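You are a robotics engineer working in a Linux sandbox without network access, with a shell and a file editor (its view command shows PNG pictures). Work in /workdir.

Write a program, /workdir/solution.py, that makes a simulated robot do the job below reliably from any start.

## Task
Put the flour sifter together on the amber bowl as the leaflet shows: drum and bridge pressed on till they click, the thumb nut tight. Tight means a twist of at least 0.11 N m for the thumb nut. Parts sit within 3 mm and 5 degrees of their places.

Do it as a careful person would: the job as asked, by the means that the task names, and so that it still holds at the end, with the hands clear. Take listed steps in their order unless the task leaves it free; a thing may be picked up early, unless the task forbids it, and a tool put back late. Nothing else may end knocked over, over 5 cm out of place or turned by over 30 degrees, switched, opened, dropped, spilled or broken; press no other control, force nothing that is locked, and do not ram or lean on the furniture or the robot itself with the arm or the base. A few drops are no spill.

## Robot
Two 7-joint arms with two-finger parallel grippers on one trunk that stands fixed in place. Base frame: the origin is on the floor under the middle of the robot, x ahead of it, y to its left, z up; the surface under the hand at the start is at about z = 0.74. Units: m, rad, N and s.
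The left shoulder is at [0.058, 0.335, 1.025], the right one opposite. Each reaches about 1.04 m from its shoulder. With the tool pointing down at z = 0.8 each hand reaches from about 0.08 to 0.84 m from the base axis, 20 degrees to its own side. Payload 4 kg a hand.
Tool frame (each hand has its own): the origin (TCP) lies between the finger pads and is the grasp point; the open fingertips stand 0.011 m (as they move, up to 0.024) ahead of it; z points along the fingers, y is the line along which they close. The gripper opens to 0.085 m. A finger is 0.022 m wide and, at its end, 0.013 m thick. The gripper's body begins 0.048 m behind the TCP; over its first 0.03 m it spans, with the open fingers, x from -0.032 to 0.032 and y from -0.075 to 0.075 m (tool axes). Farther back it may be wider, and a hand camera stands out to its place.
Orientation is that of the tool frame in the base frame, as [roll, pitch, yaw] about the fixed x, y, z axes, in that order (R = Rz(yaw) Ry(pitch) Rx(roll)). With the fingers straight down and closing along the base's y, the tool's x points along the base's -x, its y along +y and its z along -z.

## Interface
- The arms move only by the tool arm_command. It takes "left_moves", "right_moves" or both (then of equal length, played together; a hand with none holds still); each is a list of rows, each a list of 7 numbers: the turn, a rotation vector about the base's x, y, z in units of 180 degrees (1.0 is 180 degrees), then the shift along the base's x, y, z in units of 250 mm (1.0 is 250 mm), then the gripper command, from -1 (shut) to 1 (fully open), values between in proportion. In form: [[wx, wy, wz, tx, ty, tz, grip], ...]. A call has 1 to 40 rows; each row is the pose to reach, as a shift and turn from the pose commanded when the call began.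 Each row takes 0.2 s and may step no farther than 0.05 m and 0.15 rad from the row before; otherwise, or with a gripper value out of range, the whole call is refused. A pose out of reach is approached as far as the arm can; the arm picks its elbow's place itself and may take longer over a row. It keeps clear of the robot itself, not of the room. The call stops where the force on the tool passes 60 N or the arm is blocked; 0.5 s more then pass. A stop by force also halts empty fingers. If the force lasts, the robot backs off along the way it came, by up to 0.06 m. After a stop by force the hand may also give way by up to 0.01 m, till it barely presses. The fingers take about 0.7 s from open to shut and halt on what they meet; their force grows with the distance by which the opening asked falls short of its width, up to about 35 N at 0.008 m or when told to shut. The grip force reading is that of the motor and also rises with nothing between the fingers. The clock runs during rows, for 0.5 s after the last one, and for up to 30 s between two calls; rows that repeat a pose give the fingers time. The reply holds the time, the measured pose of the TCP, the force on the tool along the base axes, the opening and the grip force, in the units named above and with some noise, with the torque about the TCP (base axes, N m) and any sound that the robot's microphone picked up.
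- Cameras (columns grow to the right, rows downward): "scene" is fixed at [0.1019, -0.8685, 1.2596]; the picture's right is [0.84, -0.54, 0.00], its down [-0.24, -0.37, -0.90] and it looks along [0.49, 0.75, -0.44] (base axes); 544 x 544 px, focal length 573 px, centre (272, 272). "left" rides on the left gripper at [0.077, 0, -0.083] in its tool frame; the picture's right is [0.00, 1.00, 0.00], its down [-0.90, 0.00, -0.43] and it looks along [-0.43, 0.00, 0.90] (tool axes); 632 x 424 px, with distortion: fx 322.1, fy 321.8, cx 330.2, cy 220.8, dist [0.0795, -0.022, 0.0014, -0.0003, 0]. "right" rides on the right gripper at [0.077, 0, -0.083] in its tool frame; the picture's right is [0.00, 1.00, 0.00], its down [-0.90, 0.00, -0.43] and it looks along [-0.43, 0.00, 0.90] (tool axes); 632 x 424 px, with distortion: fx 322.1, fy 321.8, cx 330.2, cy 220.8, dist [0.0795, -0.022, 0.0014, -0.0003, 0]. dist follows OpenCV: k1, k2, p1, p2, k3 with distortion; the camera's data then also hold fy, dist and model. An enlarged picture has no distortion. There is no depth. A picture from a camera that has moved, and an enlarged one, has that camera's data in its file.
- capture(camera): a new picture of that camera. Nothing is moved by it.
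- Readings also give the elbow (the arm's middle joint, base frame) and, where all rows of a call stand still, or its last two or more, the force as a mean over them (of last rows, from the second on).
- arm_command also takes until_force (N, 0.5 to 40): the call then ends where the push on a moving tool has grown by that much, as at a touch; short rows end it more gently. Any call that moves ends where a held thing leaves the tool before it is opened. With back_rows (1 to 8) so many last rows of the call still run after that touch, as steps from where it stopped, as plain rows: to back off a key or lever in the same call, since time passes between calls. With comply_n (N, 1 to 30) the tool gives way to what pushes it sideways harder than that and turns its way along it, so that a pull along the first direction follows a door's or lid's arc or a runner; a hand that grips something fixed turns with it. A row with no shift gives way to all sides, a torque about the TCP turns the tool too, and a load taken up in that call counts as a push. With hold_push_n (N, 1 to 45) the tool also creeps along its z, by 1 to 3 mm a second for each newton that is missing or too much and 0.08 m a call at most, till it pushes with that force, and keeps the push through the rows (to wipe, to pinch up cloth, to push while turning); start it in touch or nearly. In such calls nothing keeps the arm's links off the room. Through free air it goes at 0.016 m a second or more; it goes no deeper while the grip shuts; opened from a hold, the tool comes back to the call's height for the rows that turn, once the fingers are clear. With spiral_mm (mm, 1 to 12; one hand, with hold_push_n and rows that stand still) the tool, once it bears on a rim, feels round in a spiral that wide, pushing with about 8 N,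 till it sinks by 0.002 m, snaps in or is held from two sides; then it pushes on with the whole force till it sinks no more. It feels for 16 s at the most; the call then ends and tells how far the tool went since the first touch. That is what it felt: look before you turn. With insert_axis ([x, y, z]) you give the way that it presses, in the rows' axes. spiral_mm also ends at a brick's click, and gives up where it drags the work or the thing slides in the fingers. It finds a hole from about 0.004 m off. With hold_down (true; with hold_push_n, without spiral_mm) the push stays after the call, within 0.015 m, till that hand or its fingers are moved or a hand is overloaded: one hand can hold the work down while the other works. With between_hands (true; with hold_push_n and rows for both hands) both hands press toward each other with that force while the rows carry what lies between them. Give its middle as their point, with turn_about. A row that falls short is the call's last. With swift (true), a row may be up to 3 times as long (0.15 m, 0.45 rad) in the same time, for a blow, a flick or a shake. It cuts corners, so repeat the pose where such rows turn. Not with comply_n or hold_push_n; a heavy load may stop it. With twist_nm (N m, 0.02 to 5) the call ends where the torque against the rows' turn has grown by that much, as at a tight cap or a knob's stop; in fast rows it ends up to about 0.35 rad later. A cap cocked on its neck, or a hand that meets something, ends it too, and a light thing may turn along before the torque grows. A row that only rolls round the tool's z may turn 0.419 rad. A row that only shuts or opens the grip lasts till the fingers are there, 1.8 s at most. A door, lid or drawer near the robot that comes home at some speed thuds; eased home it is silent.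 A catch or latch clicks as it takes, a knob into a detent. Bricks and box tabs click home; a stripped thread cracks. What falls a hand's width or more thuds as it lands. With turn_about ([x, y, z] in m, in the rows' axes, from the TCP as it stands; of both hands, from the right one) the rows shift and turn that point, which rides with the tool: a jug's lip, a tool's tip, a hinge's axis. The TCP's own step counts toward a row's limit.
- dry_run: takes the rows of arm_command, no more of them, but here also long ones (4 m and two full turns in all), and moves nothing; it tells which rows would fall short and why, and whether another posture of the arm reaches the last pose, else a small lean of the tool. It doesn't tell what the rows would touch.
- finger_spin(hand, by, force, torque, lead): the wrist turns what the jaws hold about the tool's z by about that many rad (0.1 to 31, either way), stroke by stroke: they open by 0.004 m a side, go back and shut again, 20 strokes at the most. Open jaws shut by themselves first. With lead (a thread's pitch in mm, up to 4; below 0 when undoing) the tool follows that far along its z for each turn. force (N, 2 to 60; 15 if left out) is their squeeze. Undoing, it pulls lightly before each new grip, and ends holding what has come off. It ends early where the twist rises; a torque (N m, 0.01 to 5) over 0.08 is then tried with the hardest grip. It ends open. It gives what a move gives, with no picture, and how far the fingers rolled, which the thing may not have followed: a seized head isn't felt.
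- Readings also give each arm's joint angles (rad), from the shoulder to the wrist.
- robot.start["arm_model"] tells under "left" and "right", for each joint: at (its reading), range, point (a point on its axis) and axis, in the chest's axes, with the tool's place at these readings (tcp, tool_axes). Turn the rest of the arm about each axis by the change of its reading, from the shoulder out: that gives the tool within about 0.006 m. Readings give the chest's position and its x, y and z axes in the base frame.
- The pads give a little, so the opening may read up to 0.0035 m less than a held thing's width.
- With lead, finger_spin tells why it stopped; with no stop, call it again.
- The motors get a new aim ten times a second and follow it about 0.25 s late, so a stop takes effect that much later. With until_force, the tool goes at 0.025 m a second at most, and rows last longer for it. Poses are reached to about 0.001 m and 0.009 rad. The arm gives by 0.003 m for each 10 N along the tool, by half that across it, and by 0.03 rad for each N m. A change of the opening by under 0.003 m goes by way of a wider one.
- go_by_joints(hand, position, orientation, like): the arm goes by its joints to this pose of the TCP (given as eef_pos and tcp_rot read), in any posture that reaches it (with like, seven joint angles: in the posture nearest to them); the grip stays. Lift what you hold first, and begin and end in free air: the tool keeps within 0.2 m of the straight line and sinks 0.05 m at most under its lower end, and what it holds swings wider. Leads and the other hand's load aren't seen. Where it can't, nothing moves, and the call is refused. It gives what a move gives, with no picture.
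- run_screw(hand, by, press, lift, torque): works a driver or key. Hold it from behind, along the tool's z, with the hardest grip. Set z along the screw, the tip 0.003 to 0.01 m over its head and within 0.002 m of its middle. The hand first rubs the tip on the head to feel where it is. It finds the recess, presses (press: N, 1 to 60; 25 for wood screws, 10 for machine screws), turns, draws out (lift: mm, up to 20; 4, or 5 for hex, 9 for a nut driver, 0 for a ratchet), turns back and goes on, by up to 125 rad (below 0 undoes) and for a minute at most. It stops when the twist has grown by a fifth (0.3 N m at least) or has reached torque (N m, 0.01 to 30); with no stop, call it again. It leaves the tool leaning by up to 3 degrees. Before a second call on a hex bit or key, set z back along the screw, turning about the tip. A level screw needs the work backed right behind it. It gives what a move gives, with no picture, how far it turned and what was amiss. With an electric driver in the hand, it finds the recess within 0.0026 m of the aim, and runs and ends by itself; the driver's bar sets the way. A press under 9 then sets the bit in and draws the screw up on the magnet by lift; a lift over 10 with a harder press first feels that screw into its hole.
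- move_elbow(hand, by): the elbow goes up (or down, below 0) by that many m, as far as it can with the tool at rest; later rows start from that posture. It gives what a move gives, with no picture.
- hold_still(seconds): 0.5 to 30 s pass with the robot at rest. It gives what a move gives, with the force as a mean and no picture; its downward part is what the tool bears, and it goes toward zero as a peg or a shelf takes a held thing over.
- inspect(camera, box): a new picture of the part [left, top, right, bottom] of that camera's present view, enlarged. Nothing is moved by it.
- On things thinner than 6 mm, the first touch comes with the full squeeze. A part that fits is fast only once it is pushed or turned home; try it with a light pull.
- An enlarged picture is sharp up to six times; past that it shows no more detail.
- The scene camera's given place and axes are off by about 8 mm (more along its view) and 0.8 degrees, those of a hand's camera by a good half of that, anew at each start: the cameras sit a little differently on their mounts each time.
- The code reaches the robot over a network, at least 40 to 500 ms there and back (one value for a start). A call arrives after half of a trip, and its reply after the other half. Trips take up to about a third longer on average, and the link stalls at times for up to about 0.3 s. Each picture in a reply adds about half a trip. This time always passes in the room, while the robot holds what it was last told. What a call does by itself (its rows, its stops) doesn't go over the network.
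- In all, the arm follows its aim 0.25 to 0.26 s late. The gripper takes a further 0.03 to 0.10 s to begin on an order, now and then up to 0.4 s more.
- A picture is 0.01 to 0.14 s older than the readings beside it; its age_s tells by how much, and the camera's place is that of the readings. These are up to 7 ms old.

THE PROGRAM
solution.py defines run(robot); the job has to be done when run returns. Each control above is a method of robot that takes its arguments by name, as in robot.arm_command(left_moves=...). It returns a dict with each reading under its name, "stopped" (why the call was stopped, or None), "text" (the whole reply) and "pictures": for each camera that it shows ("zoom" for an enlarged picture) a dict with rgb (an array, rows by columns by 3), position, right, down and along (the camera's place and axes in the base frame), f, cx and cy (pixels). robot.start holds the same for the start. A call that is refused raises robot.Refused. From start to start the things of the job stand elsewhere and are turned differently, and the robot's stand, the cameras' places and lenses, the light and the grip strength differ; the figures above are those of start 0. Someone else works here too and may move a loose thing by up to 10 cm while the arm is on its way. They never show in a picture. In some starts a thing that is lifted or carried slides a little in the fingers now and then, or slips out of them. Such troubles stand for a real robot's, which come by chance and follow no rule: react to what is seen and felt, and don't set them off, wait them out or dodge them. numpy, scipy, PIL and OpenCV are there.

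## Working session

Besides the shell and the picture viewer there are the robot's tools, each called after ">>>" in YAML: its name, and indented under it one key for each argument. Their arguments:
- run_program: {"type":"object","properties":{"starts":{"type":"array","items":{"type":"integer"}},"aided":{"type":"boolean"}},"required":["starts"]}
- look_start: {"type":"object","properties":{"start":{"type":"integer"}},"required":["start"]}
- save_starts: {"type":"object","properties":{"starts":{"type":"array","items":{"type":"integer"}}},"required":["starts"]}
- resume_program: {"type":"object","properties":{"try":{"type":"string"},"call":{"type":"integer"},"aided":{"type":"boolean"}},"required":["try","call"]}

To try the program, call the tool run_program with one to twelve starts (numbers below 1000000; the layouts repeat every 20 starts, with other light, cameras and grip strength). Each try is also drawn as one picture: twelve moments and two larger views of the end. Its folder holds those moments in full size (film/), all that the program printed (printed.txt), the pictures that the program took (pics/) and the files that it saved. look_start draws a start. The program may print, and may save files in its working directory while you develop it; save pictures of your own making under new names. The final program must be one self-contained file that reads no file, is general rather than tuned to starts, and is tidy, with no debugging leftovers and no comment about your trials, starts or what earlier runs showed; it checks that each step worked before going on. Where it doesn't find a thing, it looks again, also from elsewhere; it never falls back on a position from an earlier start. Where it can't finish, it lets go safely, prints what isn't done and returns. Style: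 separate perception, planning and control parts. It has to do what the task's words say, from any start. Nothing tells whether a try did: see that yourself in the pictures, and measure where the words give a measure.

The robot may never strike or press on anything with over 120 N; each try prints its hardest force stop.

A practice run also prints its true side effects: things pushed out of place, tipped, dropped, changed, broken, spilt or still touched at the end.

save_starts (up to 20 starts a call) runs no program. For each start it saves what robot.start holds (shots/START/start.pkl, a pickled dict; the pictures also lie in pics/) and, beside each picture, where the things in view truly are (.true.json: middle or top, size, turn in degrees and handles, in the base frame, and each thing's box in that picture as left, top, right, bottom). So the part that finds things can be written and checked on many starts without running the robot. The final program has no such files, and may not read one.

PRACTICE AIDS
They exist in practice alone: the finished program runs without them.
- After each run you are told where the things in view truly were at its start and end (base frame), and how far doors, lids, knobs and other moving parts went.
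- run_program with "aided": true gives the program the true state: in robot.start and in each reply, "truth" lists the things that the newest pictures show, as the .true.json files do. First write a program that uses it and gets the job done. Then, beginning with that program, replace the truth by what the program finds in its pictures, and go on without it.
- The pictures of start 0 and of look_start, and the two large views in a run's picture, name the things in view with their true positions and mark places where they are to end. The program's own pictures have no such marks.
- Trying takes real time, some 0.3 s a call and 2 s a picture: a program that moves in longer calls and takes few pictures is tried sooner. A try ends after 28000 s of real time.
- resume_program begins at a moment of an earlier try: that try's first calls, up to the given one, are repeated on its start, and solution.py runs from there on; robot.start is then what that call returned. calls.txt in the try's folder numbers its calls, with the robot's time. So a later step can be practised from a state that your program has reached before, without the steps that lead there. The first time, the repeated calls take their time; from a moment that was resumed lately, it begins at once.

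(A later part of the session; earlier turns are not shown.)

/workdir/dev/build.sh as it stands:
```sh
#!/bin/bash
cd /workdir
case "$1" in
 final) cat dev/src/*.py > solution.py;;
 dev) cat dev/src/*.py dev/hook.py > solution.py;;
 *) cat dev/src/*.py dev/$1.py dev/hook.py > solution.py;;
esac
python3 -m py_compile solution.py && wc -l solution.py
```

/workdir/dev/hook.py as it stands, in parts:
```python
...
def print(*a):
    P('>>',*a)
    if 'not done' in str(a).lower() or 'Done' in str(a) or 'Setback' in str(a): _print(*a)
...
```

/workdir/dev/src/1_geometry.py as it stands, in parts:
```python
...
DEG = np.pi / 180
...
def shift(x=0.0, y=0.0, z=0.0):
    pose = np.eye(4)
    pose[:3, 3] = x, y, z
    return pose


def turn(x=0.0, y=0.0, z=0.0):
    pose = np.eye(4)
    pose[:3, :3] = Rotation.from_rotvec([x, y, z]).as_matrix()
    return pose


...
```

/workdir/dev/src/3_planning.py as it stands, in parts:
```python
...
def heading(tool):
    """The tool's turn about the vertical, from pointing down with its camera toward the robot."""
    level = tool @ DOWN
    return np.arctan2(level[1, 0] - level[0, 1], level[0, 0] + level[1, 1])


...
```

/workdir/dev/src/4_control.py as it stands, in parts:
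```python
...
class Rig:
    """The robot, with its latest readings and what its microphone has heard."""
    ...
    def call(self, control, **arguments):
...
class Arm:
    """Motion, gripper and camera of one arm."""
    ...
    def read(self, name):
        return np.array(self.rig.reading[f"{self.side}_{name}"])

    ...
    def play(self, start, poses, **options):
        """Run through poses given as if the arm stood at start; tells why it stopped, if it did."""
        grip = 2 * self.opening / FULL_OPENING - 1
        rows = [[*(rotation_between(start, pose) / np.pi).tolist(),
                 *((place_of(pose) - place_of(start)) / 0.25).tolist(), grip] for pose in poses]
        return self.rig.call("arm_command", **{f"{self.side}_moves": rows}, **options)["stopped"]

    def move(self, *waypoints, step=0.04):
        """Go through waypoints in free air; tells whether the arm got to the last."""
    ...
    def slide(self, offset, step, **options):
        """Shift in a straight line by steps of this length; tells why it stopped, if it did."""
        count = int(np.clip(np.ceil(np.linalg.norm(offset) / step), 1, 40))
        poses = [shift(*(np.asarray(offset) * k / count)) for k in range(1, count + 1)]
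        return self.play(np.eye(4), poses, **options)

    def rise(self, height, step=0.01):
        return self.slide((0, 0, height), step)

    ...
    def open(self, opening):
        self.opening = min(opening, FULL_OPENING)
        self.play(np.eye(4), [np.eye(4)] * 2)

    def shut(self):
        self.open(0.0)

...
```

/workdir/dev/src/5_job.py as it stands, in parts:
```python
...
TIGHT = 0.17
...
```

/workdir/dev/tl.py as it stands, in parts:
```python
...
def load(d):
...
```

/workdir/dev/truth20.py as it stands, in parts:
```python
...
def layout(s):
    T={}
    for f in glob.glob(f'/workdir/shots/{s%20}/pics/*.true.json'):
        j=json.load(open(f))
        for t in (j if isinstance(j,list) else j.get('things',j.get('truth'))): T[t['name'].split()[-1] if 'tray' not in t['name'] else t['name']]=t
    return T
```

```bash
cd /workdir/dev; sed -n 1,45p ../runs/017_start116/out.txt | sed 's/arm_co //' | cut -c1-250; for s in 100 101 103 104 106; do echo $s; grep -E ">> (cal|in hand|seated)" ../runs/017_start$s/out.txt | awk '/cal/{print} /seated/{print}' | cut -c1-100 | grep cal; done
```

```text
  c1 t5 r 21  p[ 427.3 -453.4 1001.6] f[-0.7, 0.3, 0.9] w85.1 q[-0.3  0.2  0.1  1.7 -0.   1.2  0.6] 
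  c2 t6 r 2  p[ 419.9 -479.3  999.3] f[0.1, -0.2, -0.4] w85.1 q[-0.3  0.2  0.1  1.7 -0.   1.2  0.4] 
  c3 t12 l 24  p[ 431.6  468.4 1054.4] f[0.4, -0.1, 0.2] w84.8 q[-0.2  0.1  0.5  1.9 -0.5  1.1  0.7] 
  c4 t13 l 2  p[ 426.8  475.1 1056. ] f[-1.5, 0.8, -0.1] w84.8 q[-0.3  0.2  0.6  1.8 -0.6  1.3  1. ] 
  c6 t15 l 5  p[ 519.2  364.1 1076.3] f[1.1, 0.2, 0.2] w84.8 q[ 0.2  0.3  0.5  1.4 -0.2  1.4  0.2] 
  c8 t17 l 8  p[ 417.2  110.  1015.1] f[-0.7, 0.0, -0.1] w84.8 q[ 1.2  0.4  0.3  1.6  0.6  1.4 -1. ] 
  c10 t20 l 8  p[ 520.2   93.1 1071.5] f[0.0, -0.4, -0.8] w84.8 q[ 0.5  0.4  0.2  1.3 -0.2  1.3 -0.3] 
  c12 t27 l 7  p[ 488.4  300.6 1080.2] f[0.3, 0.7, 0.1] w84.8 q[ 0.3  0.1  0.3  1.6 -0.   1.2  0.1] 
    fit#0 collar v[5] at[505.3 295.6 740.7] yaw0.0 tilt0.2 d[ 0.3 -2.4 -1.3 -0.  -0.2  0. ] sup0.99 col0.87 err[0.2 0.2 0.7 0.6 0.6 0. ]
  c14 t32 l 16  p[514.3 313.9 903.2] f[-0.7, -0.1, 0.5] w84.8 q[ 0.3  0.6  0.5  1.7 -0.4  1.1 -1.2] 
    fit#1 collar v[6] at[498.5 288.8 741.5] yaw-0.0 tilt0.3 d[-6.5 -9.2 -0.5  0.3 -0.1  0. ] sup0.98 col0.82 err[0.2 0.3 0.5 0.4 0.4 0. ]
  c16 t34 l 6  p[647.3 258.8 995.2] f[0.6, 0.6, 0.2] w84.8 q[ 0.5  0.8  0.7  0.9 -0.2  1.6 -1.7] 
    fit#2 collar v[7] at[498.9 289.9 739.9] yaw-0.0 tilt0.3 d[-6.1 -8.1 -2.1  0.1 -0.3  0. ] sup0.96 col0.72 err[0.4 0.2 0.8 0.5 0.4 0. ]
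  c18 t39 l 16  p[456.7 271.5 953.6] f[0.0, -0.2, 0.1] w84.8 q[-0.5  0.2 -0.3  2.1 -0.7  0.7  0.7] 
    fit#3 collar v[8] at[505.  294.3 737.4] yaw0.0 tilt0.1 d[-0.  -3.7 -4.6 -0.1 -0.   0. ] sup0.99 col0.90 err[0.1 0.1 0.5 0.6 0.7 0. ]
  c20 t42 l 9  p[460.5 333.  948.4] f[0.1, -0.3, -0.4] w84.8 q[ 0.5  0.2  0.2  2.1  0.8  0.7 -0.8] 
    fit#4 collar v[9] at[505.6 296.6 743.7] yaw-0.0 tilt0.0 d[ 0.6 -1.4  1.7  0.  -0.   0. ] sup0.98 col0.96 err[0.2 0.2 0.4 0.7 0.7 0. ]
  c22 t47 l 16  p[651.8 314.9 997. ] f[0.2, -0.6, 0.7] w84.8 q[-0.4  0.9 -0.8  0.8  0.2  1.6  1.6] 
    fit#5 collar v[10] at[510.1 288.7 741.7] yaw0.0 tilt0.1 d[ 5.1 -9.3 -0.3  0.   0.   0. ] sup0.96 col0.75 err[0.4 0.2 0.7 0.5 0.5 0. ]
  c24 t50 l 6  p[510.4 278.3 903. ] f[0.1, 0.9, 0.1] w84.8 q[-0.2  0.6 -0.6  1.6  0.5  1.1  1.2] 
    fit#6 collar v[11] at[511.  290.3 740.4] yaw-0.0 tilt0.2 d[ 6.  -7.7 -1.6 -0.   0.2  0. ] sup0.98 col0.93 err[0.1 0.2 0.4 0.4 0.4 0. ]
>> calibrated left 1.8176760321578092 [ 7.27 -0.3  -2.52 -0.12 -0.26  0.04]
  c26 t54 l 15  p[ 419.2  479.9 1000.9] f[-0.1, 0.4, -0.6] w84.8 q[-0.6  0.3 -0.2  1.7  0.1  1.2  0.3] 
  c27 t56 r 5  p[ 426.9 -475.3 1055.9] f[-0.6, 0.4, -0.8] w85.1 q[-0.6  0.2  0.2  1.8 -0.5  1.2  0.9] 
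  c29 t58 r 5  p[ 518.8 -367.9 1077.9] f[0.3, 0.1, -0.2] w85.1 q[ 0.1  0.3  0.2  1.4 -0.1  1.4  0.2] 
  c31 t62 r 9  p[ 418.  -109.2 1015.9] f[0.3, -0.4, -0.3] w85.1 q[ 1.   0.4  0.   1.6  0.6  1.4 -1.1] 
  c33 t65 r 8  p[ 520.9  -92.8 1071.7] f[0.3, -0.8, 0.3] w85.1 q[ 0.4  0.4 -0.1  1.3 -0.1  1.3 -0.4] 
  c35 t72 r 6  p[ 485.2 -259.1 1080.2] f[-0.6, 0.5, -0.1] w85.1 q[ 0.1  0.1 -0.   1.6 -0.   1.2  0. ] 
    fit#7 collar v[16] at[ 504.  -253.8  742.4] yaw-0.0 tilt0.1 d[ 5.   2.2  0.4 -0.   0.1  0. ] sup0.75 col0.68 err[0.3 0.3 0.8 0.7 0.7 0. ]
  c37 t76 r 16  p[ 501.1 -236.1  902.5] f[0.0, -0.3, 0.6] w85.1 q[ 0.1  0.5 -0.2  1.7  0.3  1.   1.4] 
    fit#8 collar v[17] at[ 510.5 -262.2  756.6] yaw0.0 tilt0.1 d[11.5 -6.2 14.6 -0.  -0.1  0. ] sup0.44 col0.80 err[0.3 0.6 0.8 0.5 0.5 0. ]
>> Setback: the collar is not where it was.
  c39 t78 l 2  p[ 419.2  480.  1001. ] f[0.8, 0.2, 0.0] w84.8 q[-0.6  0.3 -0.2  1.7  0.1  1.2  0.3] 
  c40 t79 r 2  p[ 501.1 -236.   903.2] f[-1.0, 0.9, 0.6] w85.1 q[ 0.1  0.5 -0.2  1.7  0.3  1.   1.4] 
  c41 t80 r 4  p[ 499.8 -235.   943.4] f[0.0, 0.1, 0.3] w85.1 q[ 0.1  0.5 -0.2  1.6  0.2  1.1  1.4] 
  c42 t81 r 2  p[ 499.8 -235.   942.9] f[0.7, 0.4, 0.0] w85.1 q[ 0.1  0.5 -0.2  1.6  0.2  1.1  1.4] 
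  c43 t85 r 15  p[ 420.4 -480.7  999.9] f[-0.4, -0.2, -0.6] w85.1 q[-0.2  0.2  0.2  1.7 -0.1  1.2  0.5] 
  c44 t87 l 5  p[ 427.4  474.5 1054.9] f[-1.2, 0.1, -0.7] w84.8 q[-0.9  0.2 -0.2  1.8 -0.5  1.2  0.8] 
  c46 t89 l 5  p[ 516.5  366.2 1077.9] f[-0.5, -0.4, -0.2] w84.8 q[-0.2  0.3 -0.2  1.4  0.   1.4  0. ] 
  c48 t92 l 9  p[ 417.7  110.4 1014.8] f[-0.2, -0.3, -0.2] w84.8 q[ 0.8  0.5 -0.3  1.6  0.7  1.5 -1.2] 
  c50 t94 l 8  p[ 521.4   91.5 1072.2] f[-0.3, 0.2, 0.3] w84.8 q[ 0.1  0.4 -0.4  1.3  0.1  1.3 -0.5] 
  c52 t98 l 12  p[ 419.6  480.  1000.5] f[-0.3, 0.6, 0.1] w84.8 q[-0.6  0.3 -0.2  1.7  0.1  1.2  0.3] 
  c53 t100 r 5  p[ 427.2 -475.3 1056. ] f[0.4, -0.2, 0.7] w85.1 q[-0.5  0.2  0.3  1.8 -0.6  1.2  0.9] 
  c55 t102 r 5  p[ 518.4 -365.1 1076.3] f[0.0, 0.7, -0.2] w85.1 q[ 0.1  0.3  0.3  1.4 -0.1  1.4  0.2] 
  c57 t104 r 8  p[ 417.6 -110.  1016.5] f[0.0, 0.7, 0.3] w85.1 q[ 1.   0.4  0.1  1.6  0.6  1.4 -1.1] 
100
>> calibrated left 1.025739861742897 [ 3.48 -0.36  3.54  0.22  0.25  0.08]
>> calibrated right 2.4330471998405145 [-0.12  0.75 -9.73 -0.32  0.11 -0.01]
101
>> calibrated left 1.4887177572406207 [ 2.43  5.95 -4.78 -0.23  0.02 -0.09]
>> calibrated right 0.9811488272664541 [-2.96 -3.92  3.67  0.31  0.07 -0.25]
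103
>> calibrated left 4.11177170342769 [ -1.9   -0.86 -16.45  -0.12  -0.02   0.28]
>> calibrated right 1.850320641345743 [ 0.45 -2.48  6.44 -0.04 -0.11  0.2 ]
104
>> calibrated left 0.9331623378750868 [-0.55 -2.02 -2.06  0.33 -0.21 -0.47]
>> calibrated right 1.1426806746057363 [-2.55  1.21 -4.57  0.01  0.08 -0.05]
106
>> calibrated left 1.4747119643035598 [-0.71 -1.7  -5.9  -0.24  0.34  0.31]
>> calibrated right 1.7341038155042048 [-2.36 -1.87 -6.94  0.37  0.19  0.07]
```

```bash
cd /workdir/dev; cat > sm.py <<'E'
import sys,re,numpy as np
for d in sys.argv[1:]:
    print('==',d); out=[]
    for l in open(f'/workdir/runs/{d}/out.txt'):
        if l.startswith('>> grasp'):
            m=re.findall(r"\('(\w)\w+', np.float64\(([\d.]+)\)",l); m=min(m,key=lambda x:float(x[1])); out.append('\n '+l.split()[2][:4]+' '+m[0]+m[1])
        elif l.startswith('>> in hand') or l.startswith('>> seated') or l.startswith('>> checked'):
            v=np.array(re.search(r'\[(.*?)\]',l).group(1).split(),float)
            out.append(f" {l[3]}{np.linalg.norm(v[:2]):.1f}/{v[2]:.1f}/{np.linalg.norm(v[3:]):.1f}")
        elif l.startswith('>> Setback') or l.startswith('>> Not') or l.startswith('>> Done'): out.append(' ['+l[3:].strip()+']')
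        elif 'heard' in l: out.append(' <'+re.search(r'heard: ([^/]*)',l).group(1).strip()[:30]+'>')
        elif 'fingers rolled' in l and not l.startswith('>>'): out.append(' r'+re.search(r'rolled: ([\d.-]+)',l).group(1)[:4]+('!' if 'twist' in l else ''))
    print(''.join(out))
E
python3 sm.py 017_start10{0,1,3,4,6}
```

```text
== 017_start100

 coll l3.2 i0.4/0.1/0.3 i0.3/0.2/0.2 s1.1/0.1/0.2 c1.2/-0.2/0.1
 mesh l4.0 i1.8/0.1/0.1 i0.5/0.1/0.1 s0.1/-0.9/0.2 c0.8/-1.0/1.0
 drum r2.4 i1.4/0.4/0.6 i2.7/1.3/3.6 s0.7/1.1/0.1 <snap> c0.8/-0.1/0.3
 padd r3.1 i0.7/-0.1/0.1 i0.1/-0.1/0.1 s0.5/0.5/0.3 c0.3/-1.7/0.4
 brid l5.5 i0.2/0.1/0.1 i0.4/0.0/0.0 <snap> s1.1/0.1/0.4 c0.9/-0.5/0.2
 cran r6.1 i0.3/0.3/0.6 i3.6/0.2/3.7 s0.1/0.6/0.2 c0.9/0.4/6.8
 thum r2.6 i0.4/0.1/0.1 i0.2/0.0/0.1 s0.2/-0.7/0.1 r13.7 r12.5 r12.0! c2.8/-1.0/0.2 [Done.]
== 017_start101

 coll l3.0 i1.4/0.4/0.8 i0.3/0.1/0.2 s0.6/0.1/0.4 c1.0/-0.1/0.1
 mesh l3.9 i1.1/-0.1/0.1 i0.2/-0.3/0.2 s0.1/-0.5/0.1 c1.1/-0.4/1.2
 drum r2.2 i1.1/0.1/0.7 i0.4/-0.3/0.1 s0.3/1.6/0.2 <snap> c1.3/-0.0/0.5
 padd r3.0 i0.3/0.0/0.2 i0.2/-0.1/0.1 s0.8/0.0/0.4 c1.1/-0.2/0.2
 brid l4.0 i0.2/-0.1/0.3 i0.3/0.0/0.2 <snap> s0.3/0.2/0.4 c0.5/0.3/0.3
 cran r4.4 i1.2/-0.0/0.1 i0.7/0.0/0.1 s0.2/0.4/0.4 c0.7/1.3/7.9
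 thum r5.5 i0.8/0.1/0.1 i1.6/-0.2/0.1 s0.5/-0.6/0.2 r16.7 r15.7 r5.89! c5.0/0.2/0.6 [Done.]
== 017_start103

 coll l3.8 i1.4/0.1/0.5 i0.3/-0.1/0.2 s1.2/-0.3/0.4 c1.6/-0.2/0.3
 mesh l5.7 i0.8/0.2/0.1 i0.4/0.3/0.2 s0.3/-0.6/0.2 c1.2/0.2/1.0
 drum r2.8 i0.7/0.2/0.5 i0.7/0.1/0.3 s0.6/1.1/0.3 <snap> c0.3/0.4/0.2
 padd r3.5 i1.4/0.0/0.1 i0.6/-0.1/0.1 s0.4/-0.4/0.2 c1.1/-0.0/0.2
 brid l6.0 i1.6/0.1/0.1 i0.8/-0.0/0.1 <snap> s0.3/0.3/0.4 c0.8/0.6/0.3
 cran r6.4 i0.8/0.5/0.9 i1.3/-0.0/0.2 s1.0/1.2/0.2 c0.7/0.9/4.6
 thum r6.3 i2.9/0.1/0.1 i0.8/-0.1/0.2 s0.2/-0.1/0.3 r14.8 r15.7 r7.97! c2.7/1.6/0.2 [Done.]
== 017_start104

 coll l3.1 i0.1/0.0/0.1 i0.2/4.2/1.0 s0.3/0.2/0.3 c0.4/-0.1/0.2
 mesh l4.1 i0.1/0.1/0.1 i0.7/11.8/0.7 s0.7/-0.6/0.4 c0.4/-0.6/1.2
 drum r2.4 i0.9/0.6/0.7 i0.2/0.1/0.2 s0.6/0.8/0.2 <snap> c0.9/0.1/0.2
 padd r3.1 i0.3/-0.1/0.1 i0.5/-0.0/0.1 s1.0/-0.1/0.1 c1.0/0.4/0.2
 brid l5.2 i1.2/0.2/0.4 i0.1/-1.0/9.9 <snap> s0.3/0.6/0.2 c0.2/0.4/0.3
 cran r4.5 i0.4/0.1/0.1 i0.4/0.1/0.0 s1.0/0.3/0.3 c0.6/0.9/3.2
 thum r3.7 i0.5/0.1/0.1 i1.2/-0.3/0.2 s0.2/-1.6/0.3 r13.7 r12.5 r11.8! c1.9/0.9/0.7 [Done.]
== 017_start106

 coll l3.5 i0.4/-0.1/0.1 i0.6/0.8/0.6 s0.4/0.2/0.2 c0.5/0.2/0.3
 mesh l4.3 i0.9/0.4/0.1 i0.4/-0.2/0.2 s0.5/-1.2/0.2 c1.7/-0.3/1.0
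 drum r3.1 i0.9/0.2/0.3 i0.4/-0.1/0.2 s1.4/6.8/0.7 i0.2/-0.3/0.2 <snap> s0.2/0.3/0.2 c0.2/0.6/0.2
 padd r4.8 i0.6/-0.1/0.0 i0.2/-0.0/0.2 s1.0/-0.2/0.3 c0.7/0.3/0.2
 brid l5.7 i0.8/0.3/0.1 i0.5/0.1/0.0 <snap> s0.4/-0.3/0.3 c0.3/0.5/0.3
 cran r10.4 i1.3/0.2/0.2 i0.7/1.5/3.4 s1.3/-1.3/0.4 c1.1/-0.3/4.6
 thum r20.6 i0.2/0.1/0.0 i0.4/0.1/0.1 s0.6/-0.3/0.1 r13.4 r15.5 r9.75! c2.8/1.3/0.7 [Done.]
```

```bash
cd /workdir/dev; cat truth20.py | head -30; python3 - <<'E'
exec(open('/workdir/dev/truth20.py').read())
for s in (0,1,4,6):
    L=layout(s); print(s,{k[-6:]:[round(x,3) for x in v['centre']] for k,v in L.items() if any(n in k for n in ('nut','crank'))})
E
for s in 100 101 104 106; do grep -E "fit#.*(nut|crank)" ../runs/017_start$s/out.txt | cut -c1-120| awk '$NF' | sed -n '1,100p' | grep -v "v\[1, 2" | awk '{print}' | grep -E "nut" | head -2; done
```

```text
import json,glob
def layout(s):
    T={}
    for f in glob.glob(f'/workdir/shots/{s%20}/pics/*.true.json'):
        j=json.load(open(f))
        for t in (j if isinstance(j,list) else j.get('things',j.get('truth'))): T[t['name'].split()[-1] if 'tray' not in t['name'] else t['name']]=t
    return T
0 {'crank': [0.617, -0.516, 0.762], 'nut': [0.474, -0.235, 0.747]}
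1 {'crank': [0.352, -0.079, 0.758], 'nut': [0.449, -0.4, 0.751]}
4 {'crank': [0.601, -0.452, 0.758], 'nut': [0.419, -0.302, 0.751]}
6 {'crank': [0.665, -0.461, 0.762], 'nut': [0.638, -0.521, 0.747]}
    fit#106 thumb nut v[59] at[ 474.2 -234.6  740.4] yaw0.0 tilt1.1 d[-0.3 -1.  -0.6  0.5  0.7  0. ] sup0.88 col0.62 err
    fit#107 thumb nut v[60] at[ 474.3 -234.1  740.1] yaw0.0 tilt0.4 d[ 0.   0.5 -0.3 -0.6 -0.3 -0. ] sup0.70 col0.63 err
    fit#106 thumb nut v[59] at[ 449.2 -399.6  743.9] yaw0.0 tilt0.3 d[ 0.8  1.1  0.1  0.3 -0.2  0. ] sup0.79 col0.91 err
    fit#107 thumb nut v[60] at[ 448.6 -400.3  744.5] yaw0.0 tilt0.2 d[-0.6 -0.7  0.6  0.   0.1  0. ] sup0.76 col0.90 err
    fit#106 thumb nut v[59] at[ 419.  -302.   743.7] yaw0.0 tilt0.8 d[ 0.7 -0.4 -0.5  0.1  0.2  0. ] sup0.81 col0.88 err
    fit#107 thumb nut v[60] at[ 418.6 -301.6  744. ] yaw0.0 tilt0.4 d[-0.4  0.4  0.3 -0.4  0.1  0. ] sup0.77 col0.87 err
    fit#109 thumb nut v[60] at[ 638.5 -520.9  740.1] yaw0.0 tilt0.2 d[ 0.4  0.8 -0.2  0.4 -0.5  0. ] sup0.78 col0.72 err
    fit#110 thumb nut v[61] at[ 638.5 -520.9  740.6] yaw0.0 tilt0.2 d[-0.   0.   0.5  0.2 -0.   0. ] sup0.79 col0.75 err
```

```bash
cd /workdir/dev; sed -n '192,202p' ../runs/016_start22/calls.txt | cut -c1-160; cat > e8.py <<'E'

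def run(robot):
    rig = Rig(robot) if 'arm_model' in robot.start else None
    if rig is None:
        print("no arm model in start", list(robot.start)); 
    L, R = Arm(rig, 'left'), Arm(rig, 'right')
    L.opening = 0.024; R.opening = R.width
    def rep(tag):
        rig.call('capture', camera='scene')
        print(tag, [(n, _truth[n]['yaw'], _truth[n]['tilt'], _truth[n]['centre']) for n in ('crank', 'paddle', 'nut' if 'nut' in _truth else 'thumb nut') if n in _truth], L.read('ft_force'))
    rep('start')
    for k in range(7):
        L.slide((0.004, 0, 0), 0.001)
        rep(k)
    for k in range(7):
        L.slide((-0.004, 0, 0), 0.001)
        rep(k)
E
./build.sh e8
```

```text
192 438.2 s arm_command
193 444.0 s arm_command
194 447.5 s arm_command
195 448.7 s arm_command
196 513.8 s finger_spin
197 573.8 s finger_spin
198 639.0 s finger_spin
199 640.2 s arm_command
200 641.6 s arm_command
201 642.6 s arm_command
202 644.3 s arm_command
1404 solution.py
```

```bash
cd /workdir/dev; python3 - <<'E'
import pickle
s=pickle.load(open('/workdir/shots/2/start.pkl','rb'))
print(s['arm_model']['left']['point'][1], s['arm_model']['right']['point'][1], s['chest position'])
E
cat > res.py <<'E'

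def resumed(robot):
    robot.start.setdefault('arm_model', {'left': {'point': [0, [0.058, 0.335, 0]]}, 'right': {'point': [0, [0.058, -0.335, 0]]}})
    rig = Rig(robot)
    return rig, Arm(rig, 'left'), Arm(rig, 'right')
E
cat res.py > e8.py; cat >> e8.py <<'E'
def run(robot):
    rig, L, R = resumed(robot)
    L.opening = 0.024; R.opening = R.width
    def rep(tag):
        rig.call('capture', camera='scene')
        print(tag, [(n, _truth[n]['yaw'], _truth[n]['tilt'], _truth[n]['centre']) for n in ('crank', 'paddle', 'thumb nut') if n in _truth], L.read('ft_force'))
    rep('start')
    for k in range(5):
        L.slide((0.003, 0, 0), 0.001)
        rep(k)
    for k in range(7):
        L.slide((-0.003, 0, 0), 0.001)
        rep(k)
E
./build.sh e8
```

```text
[0.0585, 0.3352, 0.0] [0.0591, -0.3353, 0.0] [0.0001, -0.0, 1.0245]
1405 solution.py
```

>>> resume_program:
  try: "016_start22"
  call: 198
  aided: true

```text
start 22: the program ran to its end; ended at 654 s after 25 calls; force stops 0; side effects: none; picture: runs/018_start22/film.png
truly, at the start (base frame, m): amber bowl middle [0.429, -0.078, 0.77], turned 112.0 degrees; sifter collar middle [0.376, 0.181, 0.757], turned -89.0 degrees; mesh disc middle [0.54, 0.2, 0.754], turned 17.0 degrees; sifter paddle middle [0.527, -0.312, 0.79], turned 57.0 degrees; sifter crank middle [0.4, -0.345, 0.762], turned 140.0 degrees; sifter drum middle [0.337, -0.459, 0.775], turned 87.0 degrees; sifter bridge middle [0.536, 0.306, 0.755], turned -176.0 degrees; thumb nut middle [0.602, -0.507, 0.751], turned -96.0 degrees; mesh tray middle [0.454, 0.222, 0.746], turned -89.0 degrees; drum tray middle [0.46, -0.395, 0.746], turned -90.0 degrees; sifter leaflet middle [0.747, -0.04, 0.873], turned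 -89.0 degrees
truly, at the end (base frame, m): amber bowl middle [0.427, -0.078, 0.77], turned 111.0 degrees; sifter collar middle [0.426, -0.078, 0.803], turned -83.0 degrees; mesh disc middle [0.426, -0.078, 0.813], turned 17.0 degrees; sifter paddle middle [0.426, -0.078, 0.853], turned 81.0 degrees; sifter crank middle [0.427, -0.051, 0.895], turned 87.0 degrees; sifter drum middle [0.426, -0.096, 0.837], turned 180.0 degrees; sifter bridge middle [0.426, -0.078, 0.865], turned 180.0 degrees; thumb nut middle [0.426, -0.077, 0.895], turned -105.0 degrees; mesh tray middle [0.454, 0.222, 0.746], turned -89.0 degrees; sifter leaflet middle [0.747, -0.04, 0.873], turned -89.0 degrees; drum tray middle [0.46, -0.395, 0.746], turned -90.0 degrees
```

```bash
cd /workdir/dev; grep ">>" ../runs/018_start22/out.txt | sed 's/thumb //;s/\[0\.[0-9, .-]*\])/)/g' | cut -c1-200
```

```text
>> start [('crank', 80.0, 3, ), ('paddle', 75.0, 2, ), ('nut', -111.0, 2, )] [ 0.7  0.2 -0.1]
>> 0 [('crank', 80.0, 3, ), ('paddle', 75.0, 1, ), ('nut', -111.0, 1, )] [-0.4  0.5 -0.5]
>> 1 [('crank', 80.0, 3, ), ('paddle', 75.0, 1, ), ('nut', -111.0, 1, )] [ 0.3 -0.4 -0.6]
>> 2 [('crank', 79.0, 3, ), ('paddle', 75.0, 1, ), ('nut', -111.0, 1, )] [ 0.2  0.  -0.9]
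>> 3 [('crank', 75.0, 4, ), ('paddle', 75.0, 1, ), ('nut', -111.0, 1, )] [-0.4  0.5 -0.7]
>> 4 [('crank', 73.0, 3, ), ('paddle', 74.0, 1, ), ('nut', -111.0, 1, )] [ 0.8  0.  -0.1]
>> 0 [('crank', 73.0, 3, ), ('paddle', 74.0, 1, ), ('nut', -111.0, 1, )] [ 0.  -0.6 -0.1]
>> 1 [('crank', 73.0, 3, ), ('paddle', 74.0, 1, ), ('nut', -111.0, 1, )] [0.3 0.3 0.1]
>> 2 [('crank', 75.0, 4, ), ('paddle', 75.0, 1, ), ('nut', -111.0, 1, )] [ 0.4 -0.1  0.6]
>> 3 [('crank', 77.0, 4, ), ('paddle', 76.0, 2, ), ('nut', -110.0, 2, )] [-0.3 -0.1 -0.4]
>> 4 [('crank', 79.0, 4, ), ('paddle', 77.0, 2, ), ('nut', -108.0, 2, )] [ 0.7  0.2 -0.9]
>> 5 [('crank', 84.0, 3, ), ('paddle', 78.0, 2, ), ('nut', -107.0, 2, )] [ 0.3 -0.3  0.1]
>> 6 [('crank', 87.0, 3, ), ('paddle', 81.0, 2, ), ('nut', -105.0, 2, )] [-0.6 -0.3  0.6]
```

```bash
cd /workdir/dev; grep -E "c18[89]|c19[0-2]" ../runs/016_start22/out.txt | cut -c1-140; cat res.py > e9.py; cat >> e9.py <<'E'
def run(robot):
    rig, L, R = resumed(robot)
    R.opening = 0.0
    def rep(tag):
        rig.call('capture', camera='scene')
        print(tag, [(n, _truth[n]['yaw'], _truth[n]['tilt'], _truth[n]['centre']) for n in ('crank', 'paddle', 'thumb nut') if n in _truth], R.read('ft_force'))
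    rep('start')
    p = R.pose
    R.open(0.038); rep('open')
    R.rise(0.05); rep('risen')
    rig.call('hold_still', seconds=10.0); rep('waited')
    R.move(shift(0.001, 0.001, 0) @ p, step=0.01); rep('back')
    r = rig.call("finger_spin", hand='right', by=12, force=15, torque=TIGHT, lead=1.0); rep('spun')
E
./build.sh e9
```

```text
  c188 t429 arm_co r 28  p[430.6 -76.4 965.4] f[-0.1, 0.8, -0.6] w25.6 q[ 0.5  0.4 -0.1  1.6  0.   1.1 -0.6] 
  c190 t431 arm_co r 3  p[430.3 -77.8 950.3] f[0.0, 0.3, -0.4] w25.6 q[ 0.5  0.4 -0.1  1.6  0.   1.1 -0.6] 
  c191 t437 arm_co r 28 {'until_force': 3} p[430.4 -77.5 926.2] f[0.6, -0.8, 0.5] w25.6 q[ 0.5  0.5 -0.1  1.7  0.   1.  -0.6] | stopped in r
  c192 t438 arm_co l 2  p[ 420.   481.6 1000.3] f[0.5, -0.7, 0.4] w39.6 q[-0.   0.3  0.5  1.7 -0.1  1.2  0.5] 
1405 solution.py
```

>>> resume_program:
  try: "016_start22"
  call: 191
  aided: true

```text
start 22: the program ran to its end; ended at 502 s after 11 calls; force stops 0; side effects: none; picture: runs/019_start22/film.png
truly, at the start (base frame, m): amber bowl middle [0.429, -0.078, 0.77], turned 112.0 degrees; sifter collar middle [0.376, 0.181, 0.757], turned -89.0 degrees; mesh disc middle [0.54, 0.2, 0.754], turned 17.0 degrees; sifter paddle middle [0.527, -0.312, 0.79], turned 57.0 degrees; sifter crank middle [0.4, -0.345, 0.762], turned 140.0 degrees; sifter drum middle [0.337, -0.459, 0.775], turned 87.0 degrees; sifter bridge middle [0.536, 0.306, 0.755], turned -176.0 degrees; thumb nut middle [0.602, -0.507, 0.751], turned -96.0 degrees; mesh tray middle [0.454, 0.222, 0.746], turned -89.0 degrees; drum tray middle [0.46, -0.395, 0.746], turned -90.0 degrees; sifter leaflet middle [0.747, -0.04, 0.873], turned -89.0 degrees
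truly, at the end (base frame, m): amber bowl middle [0.428, -0.077, 0.77], turned 111.0 degrees; sifter collar middle [0.429, -0.075, 0.803], turned -84.0 degrees; mesh disc middle [0.429, -0.075, 0.813], turned 16.0 degrees; sifter paddle middle [0.429, -0.075, 0.853], turned 121.0 degrees; sifter crank middle [0.415, -0.052, 0.893], turned 121.0 degrees; sifter drum middle [0.428, -0.094, 0.837], turned 179.0 degrees; sifter bridge middle [0.429, -0.075, 0.865], turned 179.0 degrees; thumb nut middle [0.428, -0.075, 0.901], turned -65.0 degrees; sifter leaflet middle [0.747, -0.04, 0.873], turned -89.0 degrees; mesh tray middle [0.454, 0.222, 0.746], turned -89.0 degrees; drum tray middle [0.46, -0.395, 0.746], turned -90.0 degrees
```

```bash
cd /workdir/dev; grep -E ">>|finger" ../runs/019_start22/out.txt | sed 's/thumb //' | cut -c1-230
```

```text
>> start [('crank', 90.0, 5, [0.429, -0.052, 0.894]), ('paddle', 90.0, 0, [0.43, -0.078, 0.853]), ('nut', -96.0, 0, [0.43, -0.078, 0.901])] [-0.1  1.5  0.9]
>> open [('crank', 90.0, 6, [0.429, -0.05, 0.894]), ('paddle', 90.0, 1, [0.43, -0.078, 0.853]), ('nut', -96.0, 1, [0.43, -0.077, 0.901])] [ 0.5 -0.5  0. ]
>> risen [('crank', 90.0, 6, [0.429, -0.05, 0.894]), ('paddle', 90.0, 1, [0.43, -0.078, 0.853]), ('nut', -96.0, 1, [0.43, -0.077, 0.901])] [-0.1  0.2 -0.4]
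>> waited [('crank', 90.0, 6, [0.429, -0.05, 0.894]), ('paddle', 90.0, 1, [0.43, -0.078, 0.853]), ('nut', -96.0, 1, [0.43, -0.077, 0.901])] [-0.9  0.2 -0.3]
>> back [('crank', 90.0, 6, [0.429, -0.05, 0.894]), ('paddle', 90.0, 1, [0.43, -0.078, 0.853]), ('nut', -96.0, 1, [0.43, -0.077, 0.901])] [ 0.7 -1.1 -0.1]
  c10 t502 finger r  {'hand': 'right', 'by': 12, 'force': 15, 'torque': 0.17, 'lead': 1.0} p[428.6 -75.3 925.9] f[-0.1, 0.3, -0.2] w38.6 q[ 1.2  0.6  0.9  1.7 -0.5  1.1 -2.7] | fingers rolled: 12.008 / strokes: 5
>> spun [('crank', 121.0, 9, [0.415, -0.052, 0.893]), ('paddle', 121.0, 1, [0.429, -0.075, 0.853]), ('nut', -65.0, 1, [0.428, -0.075, 0.901])] [-0.1  0.3 -0.2]
```

```bash
cd /workdir/dev; cat res.py > e10.py; cat >> e10.py <<'E'
def run(robot):
    rig, L, R = resumed(robot)
    R.opening = 0.0
    def rep(tag):
        rig.call('capture', camera='scene')
        rig.call('hold_still', seconds=1.5)
        T = _truth
        print(tag, 'nut-paddle', T['thumb nut']['yaw'] - T['paddle']['yaw'], 'paddle', T['paddle']['yaw'], 'drum', T['drum']['yaw'], 'tz', R.read('torque')[2], 'hand', round(heading(R.pose) / DEG, 1), R.read('ft_force'), L.read('ft_force'))
    rep('open')
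    R.shut(); rep('shut')
    for k in range(14):
        R.play(np.eye(4), [turn(z=-1.5 * DEG)]); rep(k)
E
./build.sh e10
```

```text
1404 solution.py
```

>>> resume_program:
  try: "016_start22"
  call: 198
  aided: true

```text
start 22: the program ran to its end; ended at 687 s after 47 calls; force stops 0; side effects: sf crank is still touched; sf nut is still touched; picture: runs/020_start22/film.png
truly, at the start (base frame, m): amber bowl middle [0.429, -0.078, 0.77], turned 112.0 degrees; sifter collar middle [0.376, 0.181, 0.757], turned -89.0 degrees; mesh disc middle [0.54, 0.2, 0.754], turned 17.0 degrees; sifter paddle middle [0.527, -0.312, 0.79], turned 57.0 degrees; sifter crank middle [0.4, -0.345, 0.762], turned 140.0 degrees; sifter drum middle [0.337, -0.459, 0.775], turned 87.0 degrees; sifter bridge middle [0.536, 0.306, 0.755], turned -176.0 degrees; thumb nut middle [0.602, -0.507, 0.751], turned -96.0 degrees; mesh tray middle [0.454, 0.222, 0.746], turned -89.0 degrees; drum tray middle [0.46, -0.395, 0.746], turned -90.0 degrees; sifter leaflet middle [0.747, -0.04, 0.873], turned -89.0 degrees
truly, at the end (base frame, m): amber bowl middle [0.424, -0.078, 0.77], turned 108.0 degrees; sifter collar middle [0.424, -0.077, 0.804], turned -85.0 degrees; mesh disc middle [0.424, -0.077, 0.814], turned 15.0 degrees; sifter paddle middle [0.424, -0.076, 0.853], turned 61.0 degrees; sifter crank middle [0.43, -0.051, 0.895], turned 75.0 degrees; sifter drum middle [0.423, -0.096, 0.837], turned 178.0 degrees; sifter bridge middle [0.424, -0.077, 0.865], turned 178.0 degrees; thumb nut middle [0.424, -0.075, 0.895], turned -125.0 degrees; mesh tray middle [0.454, 0.222, 0.746], turned -89.0 degrees; sifter leaflet middle [0.747,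 -0.04, 0.873], turned -89.0 degrees; drum tray middle [0.46, -0.395, 0.746], turned -90.0 degrees
```

```bash
cd /workdir/dev; grep -E ">>|heard" ../runs/020_start22/out.txt | cut -c1-230
```

```text
>> open nut-paddle -186.0 paddle 75.0 drum 180.0 tz 0.04 hand 179.2 [-0.2 -0.3  0.2] [-0.4  0.5 -0.5]
>> shut nut-paddle -186.0 paddle 75.0 drum 180.0 tz -0.03 hand 179.2 [ 0.1 -0.9  0.4] [ 0.  -0.9  0.2]
>> 0 nut-paddle -186.0 paddle 74.0 drum 180.0 tz 0.01 hand 177.8 [-0.3  0.2 -0.2] [ 0.3 -0.1  0.3]
>> 1 nut-paddle -186.0 paddle 72.0 drum 180.0 tz 0.04 hand 176.2 [ 0.2 -0.3 -0.6] [ 1.2 -1.   0.7]
>> 2 nut-paddle -186.0 paddle 71.0 drum 180.0 tz 0.05 hand 174.8 [-0.8 -0.8  0. ] [ 1.2 -0.4  0.2]
>> 3 nut-paddle -185.0 paddle 70.0 drum 180.0 tz 0.09 hand 173.4 [-0.8 -1.2  0.5] [1.6 0.6 0.6]
>> 4 nut-paddle -186.0 paddle 70.0 drum 180.0 tz 0.11 hand 172.1 [ 0.1 -0.8  0.7] [ 2.  -0.2  0.6]
>> 5 nut-paddle -186.0 paddle 69.0 drum 180.0 tz 0.12 hand 170.6 [-1.1 -0.3  0.4] [3.4 0.2 0.2]
>> 6 nut-paddle -185.0 paddle 67.0 drum 180.0 tz 0.12 hand 168.8 [-0.5 -1.2  0. ] [ 2.  -0.8  1.2]
>> 7 nut-paddle -185.0 paddle 66.0 drum 180.0 tz 0.15 hand 167.6 [-0.6  0.5  0.8] [ 2.  -1.1  0.5]
>> 8 nut-paddle -185.0 paddle 65.0 drum 180.0 tz 0.13 hand 165.9 [-1.8  0.4 -1.1] [ 2.5 -1.2  1. ]
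>> 9 nut-paddle -186.0 paddle 65.0 drum 179.0 tz 0.2 hand 164.7 [-1.4  2.1  0.1] [ 2.8 -1.3 -0.5]
>> 10 nut-paddle -185.0 paddle 63.0 drum 179.0 tz 0.21 hand 163.1 [-2.   0.5  0.1] [ 3.4 -1.7  0.1]
>> 11 nut-paddle -186.0 paddle 63.0 drum 179.0 tz 0.22 hand 161.6 [-2.9  2.  -0.3] [ 4.  -2.4  0.6]
>> 12 nut-paddle -186.0 paddle 62.0 drum 179.0 tz 0.24 hand 160.1 [-1.   0.4  3.8] [ 4.5 -2.8  0.1]
>> 13 nut-paddle -186.0 paddle 61.0 drum 178.0 tz 0.25 hand 158.7 [-3.3 -0.3  0.5] [ 4.5 -2.4  1.3]
```

```bash
cd /workdir/dev; sed -i 's/for k in range(14):/R.play(np.eye(4), [turn(z=k * 4 * DEG) for k in range(1, 5)]); rep("16")\n    for k in range(22):/; s/turn(z=-1.5 \* DEG)/turn(z=1.5 * DEG)/' e10.py; ./build.sh e10
```

```text
1405 solution.py
```

>>> resume_program:
  try: "016_start22"
  call: 198
  aided: true

```text
start 22: the program ran to its end; ended at 715 s after 74 calls; force stops 0; side effects: sf crank is still touched; sf nut is still touched; picture: runs/021_start22/film.png
truly, at the start (base frame, m): amber bowl middle [0.429, -0.078, 0.77], turned 112.0 degrees; sifter collar middle [0.376, 0.181, 0.757], turned -89.0 degrees; mesh disc middle [0.54, 0.2, 0.754], turned 17.0 degrees; sifter paddle middle [0.527, -0.312, 0.79], turned 57.0 degrees; sifter crank middle [0.4, -0.345, 0.762], turned 140.0 degrees; sifter drum middle [0.337, -0.459, 0.775], turned 87.0 degrees; sifter bridge middle [0.536, 0.306, 0.755], turned -176.0 degrees; thumb nut middle [0.602, -0.507, 0.751], turned -96.0 degrees; mesh tray middle [0.454, 0.222, 0.746], turned -89.0 degrees; drum tray middle [0.46, -0.395, 0.746], turned -90.0 degrees; sifter leaflet middle [0.747, -0.04, 0.873], turned -89.0 degrees
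truly, at the end (base frame, m): amber bowl middle [0.427, -0.078, 0.77], turned 111.0 degrees; sifter collar middle [0.427, -0.077, 0.803], turned -83.0 degrees; mesh disc middle [0.427, -0.077, 0.813], turned 17.0 degrees; sifter paddle middle [0.427, -0.077, 0.853], turned 97.0 degrees; sifter crank middle [0.427, -0.05, 0.895], turned 88.0 degrees; sifter drum middle [0.427, -0.096, 0.837], turned -180.0 degrees; sifter bridge middle [0.427, -0.077, 0.865], turned 180.0 degrees; thumb nut middle [0.426, -0.076, 0.895], turned -62.0 degrees; mesh tray middle [0.454, 0.222, 0.746], turned -89.0 degrees; sifter leaflet middle [0.747, -0.04, 0.873], turned -89.0 degrees; drum tray middle [0.46, -0.395, 0.746], turned -90.0 degrees
```

```bash
cd /workdir/dev; grep -E ">>|heard" ../runs/021_start22/out.txt | cut -c1-75
```

```text
>> open nut-paddle -186.0 paddle 75.0 drum 180.0 tz 0.04 hand 179.2 [-0.2 -
>> shut nut-paddle -186.0 paddle 75.0 drum 180.0 tz -0.03 hand 179.2 [ 0.1 
>> 16 nut-paddle -186.0 paddle 91.0 drum 180.0 tz -0.02 hand -165.0 [-0.6  
>> 0 nut-paddle -186.0 paddle 93.0 drum 180.0 tz -0.02 hand -163.2 [-0.2 -1
>> 1 nut-paddle -186.0 paddle 94.0 drum 180.0 tz -0.05 hand -161.9 [ 0.9 -0
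>> 2 nut-paddle -186.0 paddle 96.0 drum -180.0 tz -0.01 hand -160.2 [1.1 1.
>> 3 nut-paddle -186.0 paddle 97.0 drum -180.0 tz -0.07 hand -159.1 [1.1 0.
>> 4 nut-paddle -185.0 paddle 98.0 drum -180.0 tz -0.09 hand -157.5 [ 1.8 -
>> 5 nut-paddle -186.0 paddle 100.0 drum -179.0 tz -0.16 hand -156.2 [2.5 0
>> 6 nut-paddle -185.0 paddle 101.0 drum -179.0 tz -0.11 hand -154.5 [ 3.3 
>> 7 nut-paddle -186.0 paddle 103.0 drum -179.0 tz -0.13 hand -153.2 [2.  0
>> 8 nut-paddle -185.0 paddle 103.0 drum -179.0 tz -0.18 hand -151.7 [ 2.9 
>> 9 nut-paddle -184.0 paddle 104.0 drum -179.0 tz -0.15 hand -150.4 [4.  1
>> 10 nut-paddle -183.0 paddle 104.0 drum -179.0 tz -0.18 hand -148.8 [3.6 
>> 11 nut-paddle -181.0 paddle 104.0 drum -179.0 tz -0.2 hand -147.4 [4.  1
>> 12 nut-paddle -180.0 paddle 104.0 drum -179.0 tz -0.22 hand -145.8 [3.7 
>> 13 nut-paddle -178.0 paddle 104.0 drum -179.0 tz -0.22 hand -144.1 [ 3.2
>> 14 nut-paddle -175.0 paddle 103.0 drum -179.0 tz -0.18 hand -142.5 [2.4 
>> 15 nut-paddle -173.0 paddle 102.0 drum -179.0 tz -0.17 hand -141.3 [3.2 
>> 16 nut-paddle -170.0 paddle 101.0 drum -179.0 tz -0.13 hand -139.6 [3.  
>> 17 nut-paddle -168.0 paddle 100.0 drum -179.0 tz -0.1 hand -138.1 [ 2.7 
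>> 18 nut-paddle -165.0 paddle 99.0 drum -180.0 tz -0.06 hand -136.6 [1.6 0
>> 19 nut-paddle -163.0 paddle 98.0 drum -180.0 tz -0.04 hand -135.0 [ 1.  
>> 20 nut-paddle -160.0 paddle 97.0 drum -180.0 tz -0.03 hand -133.6 [ 2.  
>> 21 nut-paddle -159.0 paddle 97.0 drum -180.0 tz -0.08 hand -131.9 [ 1.  
```

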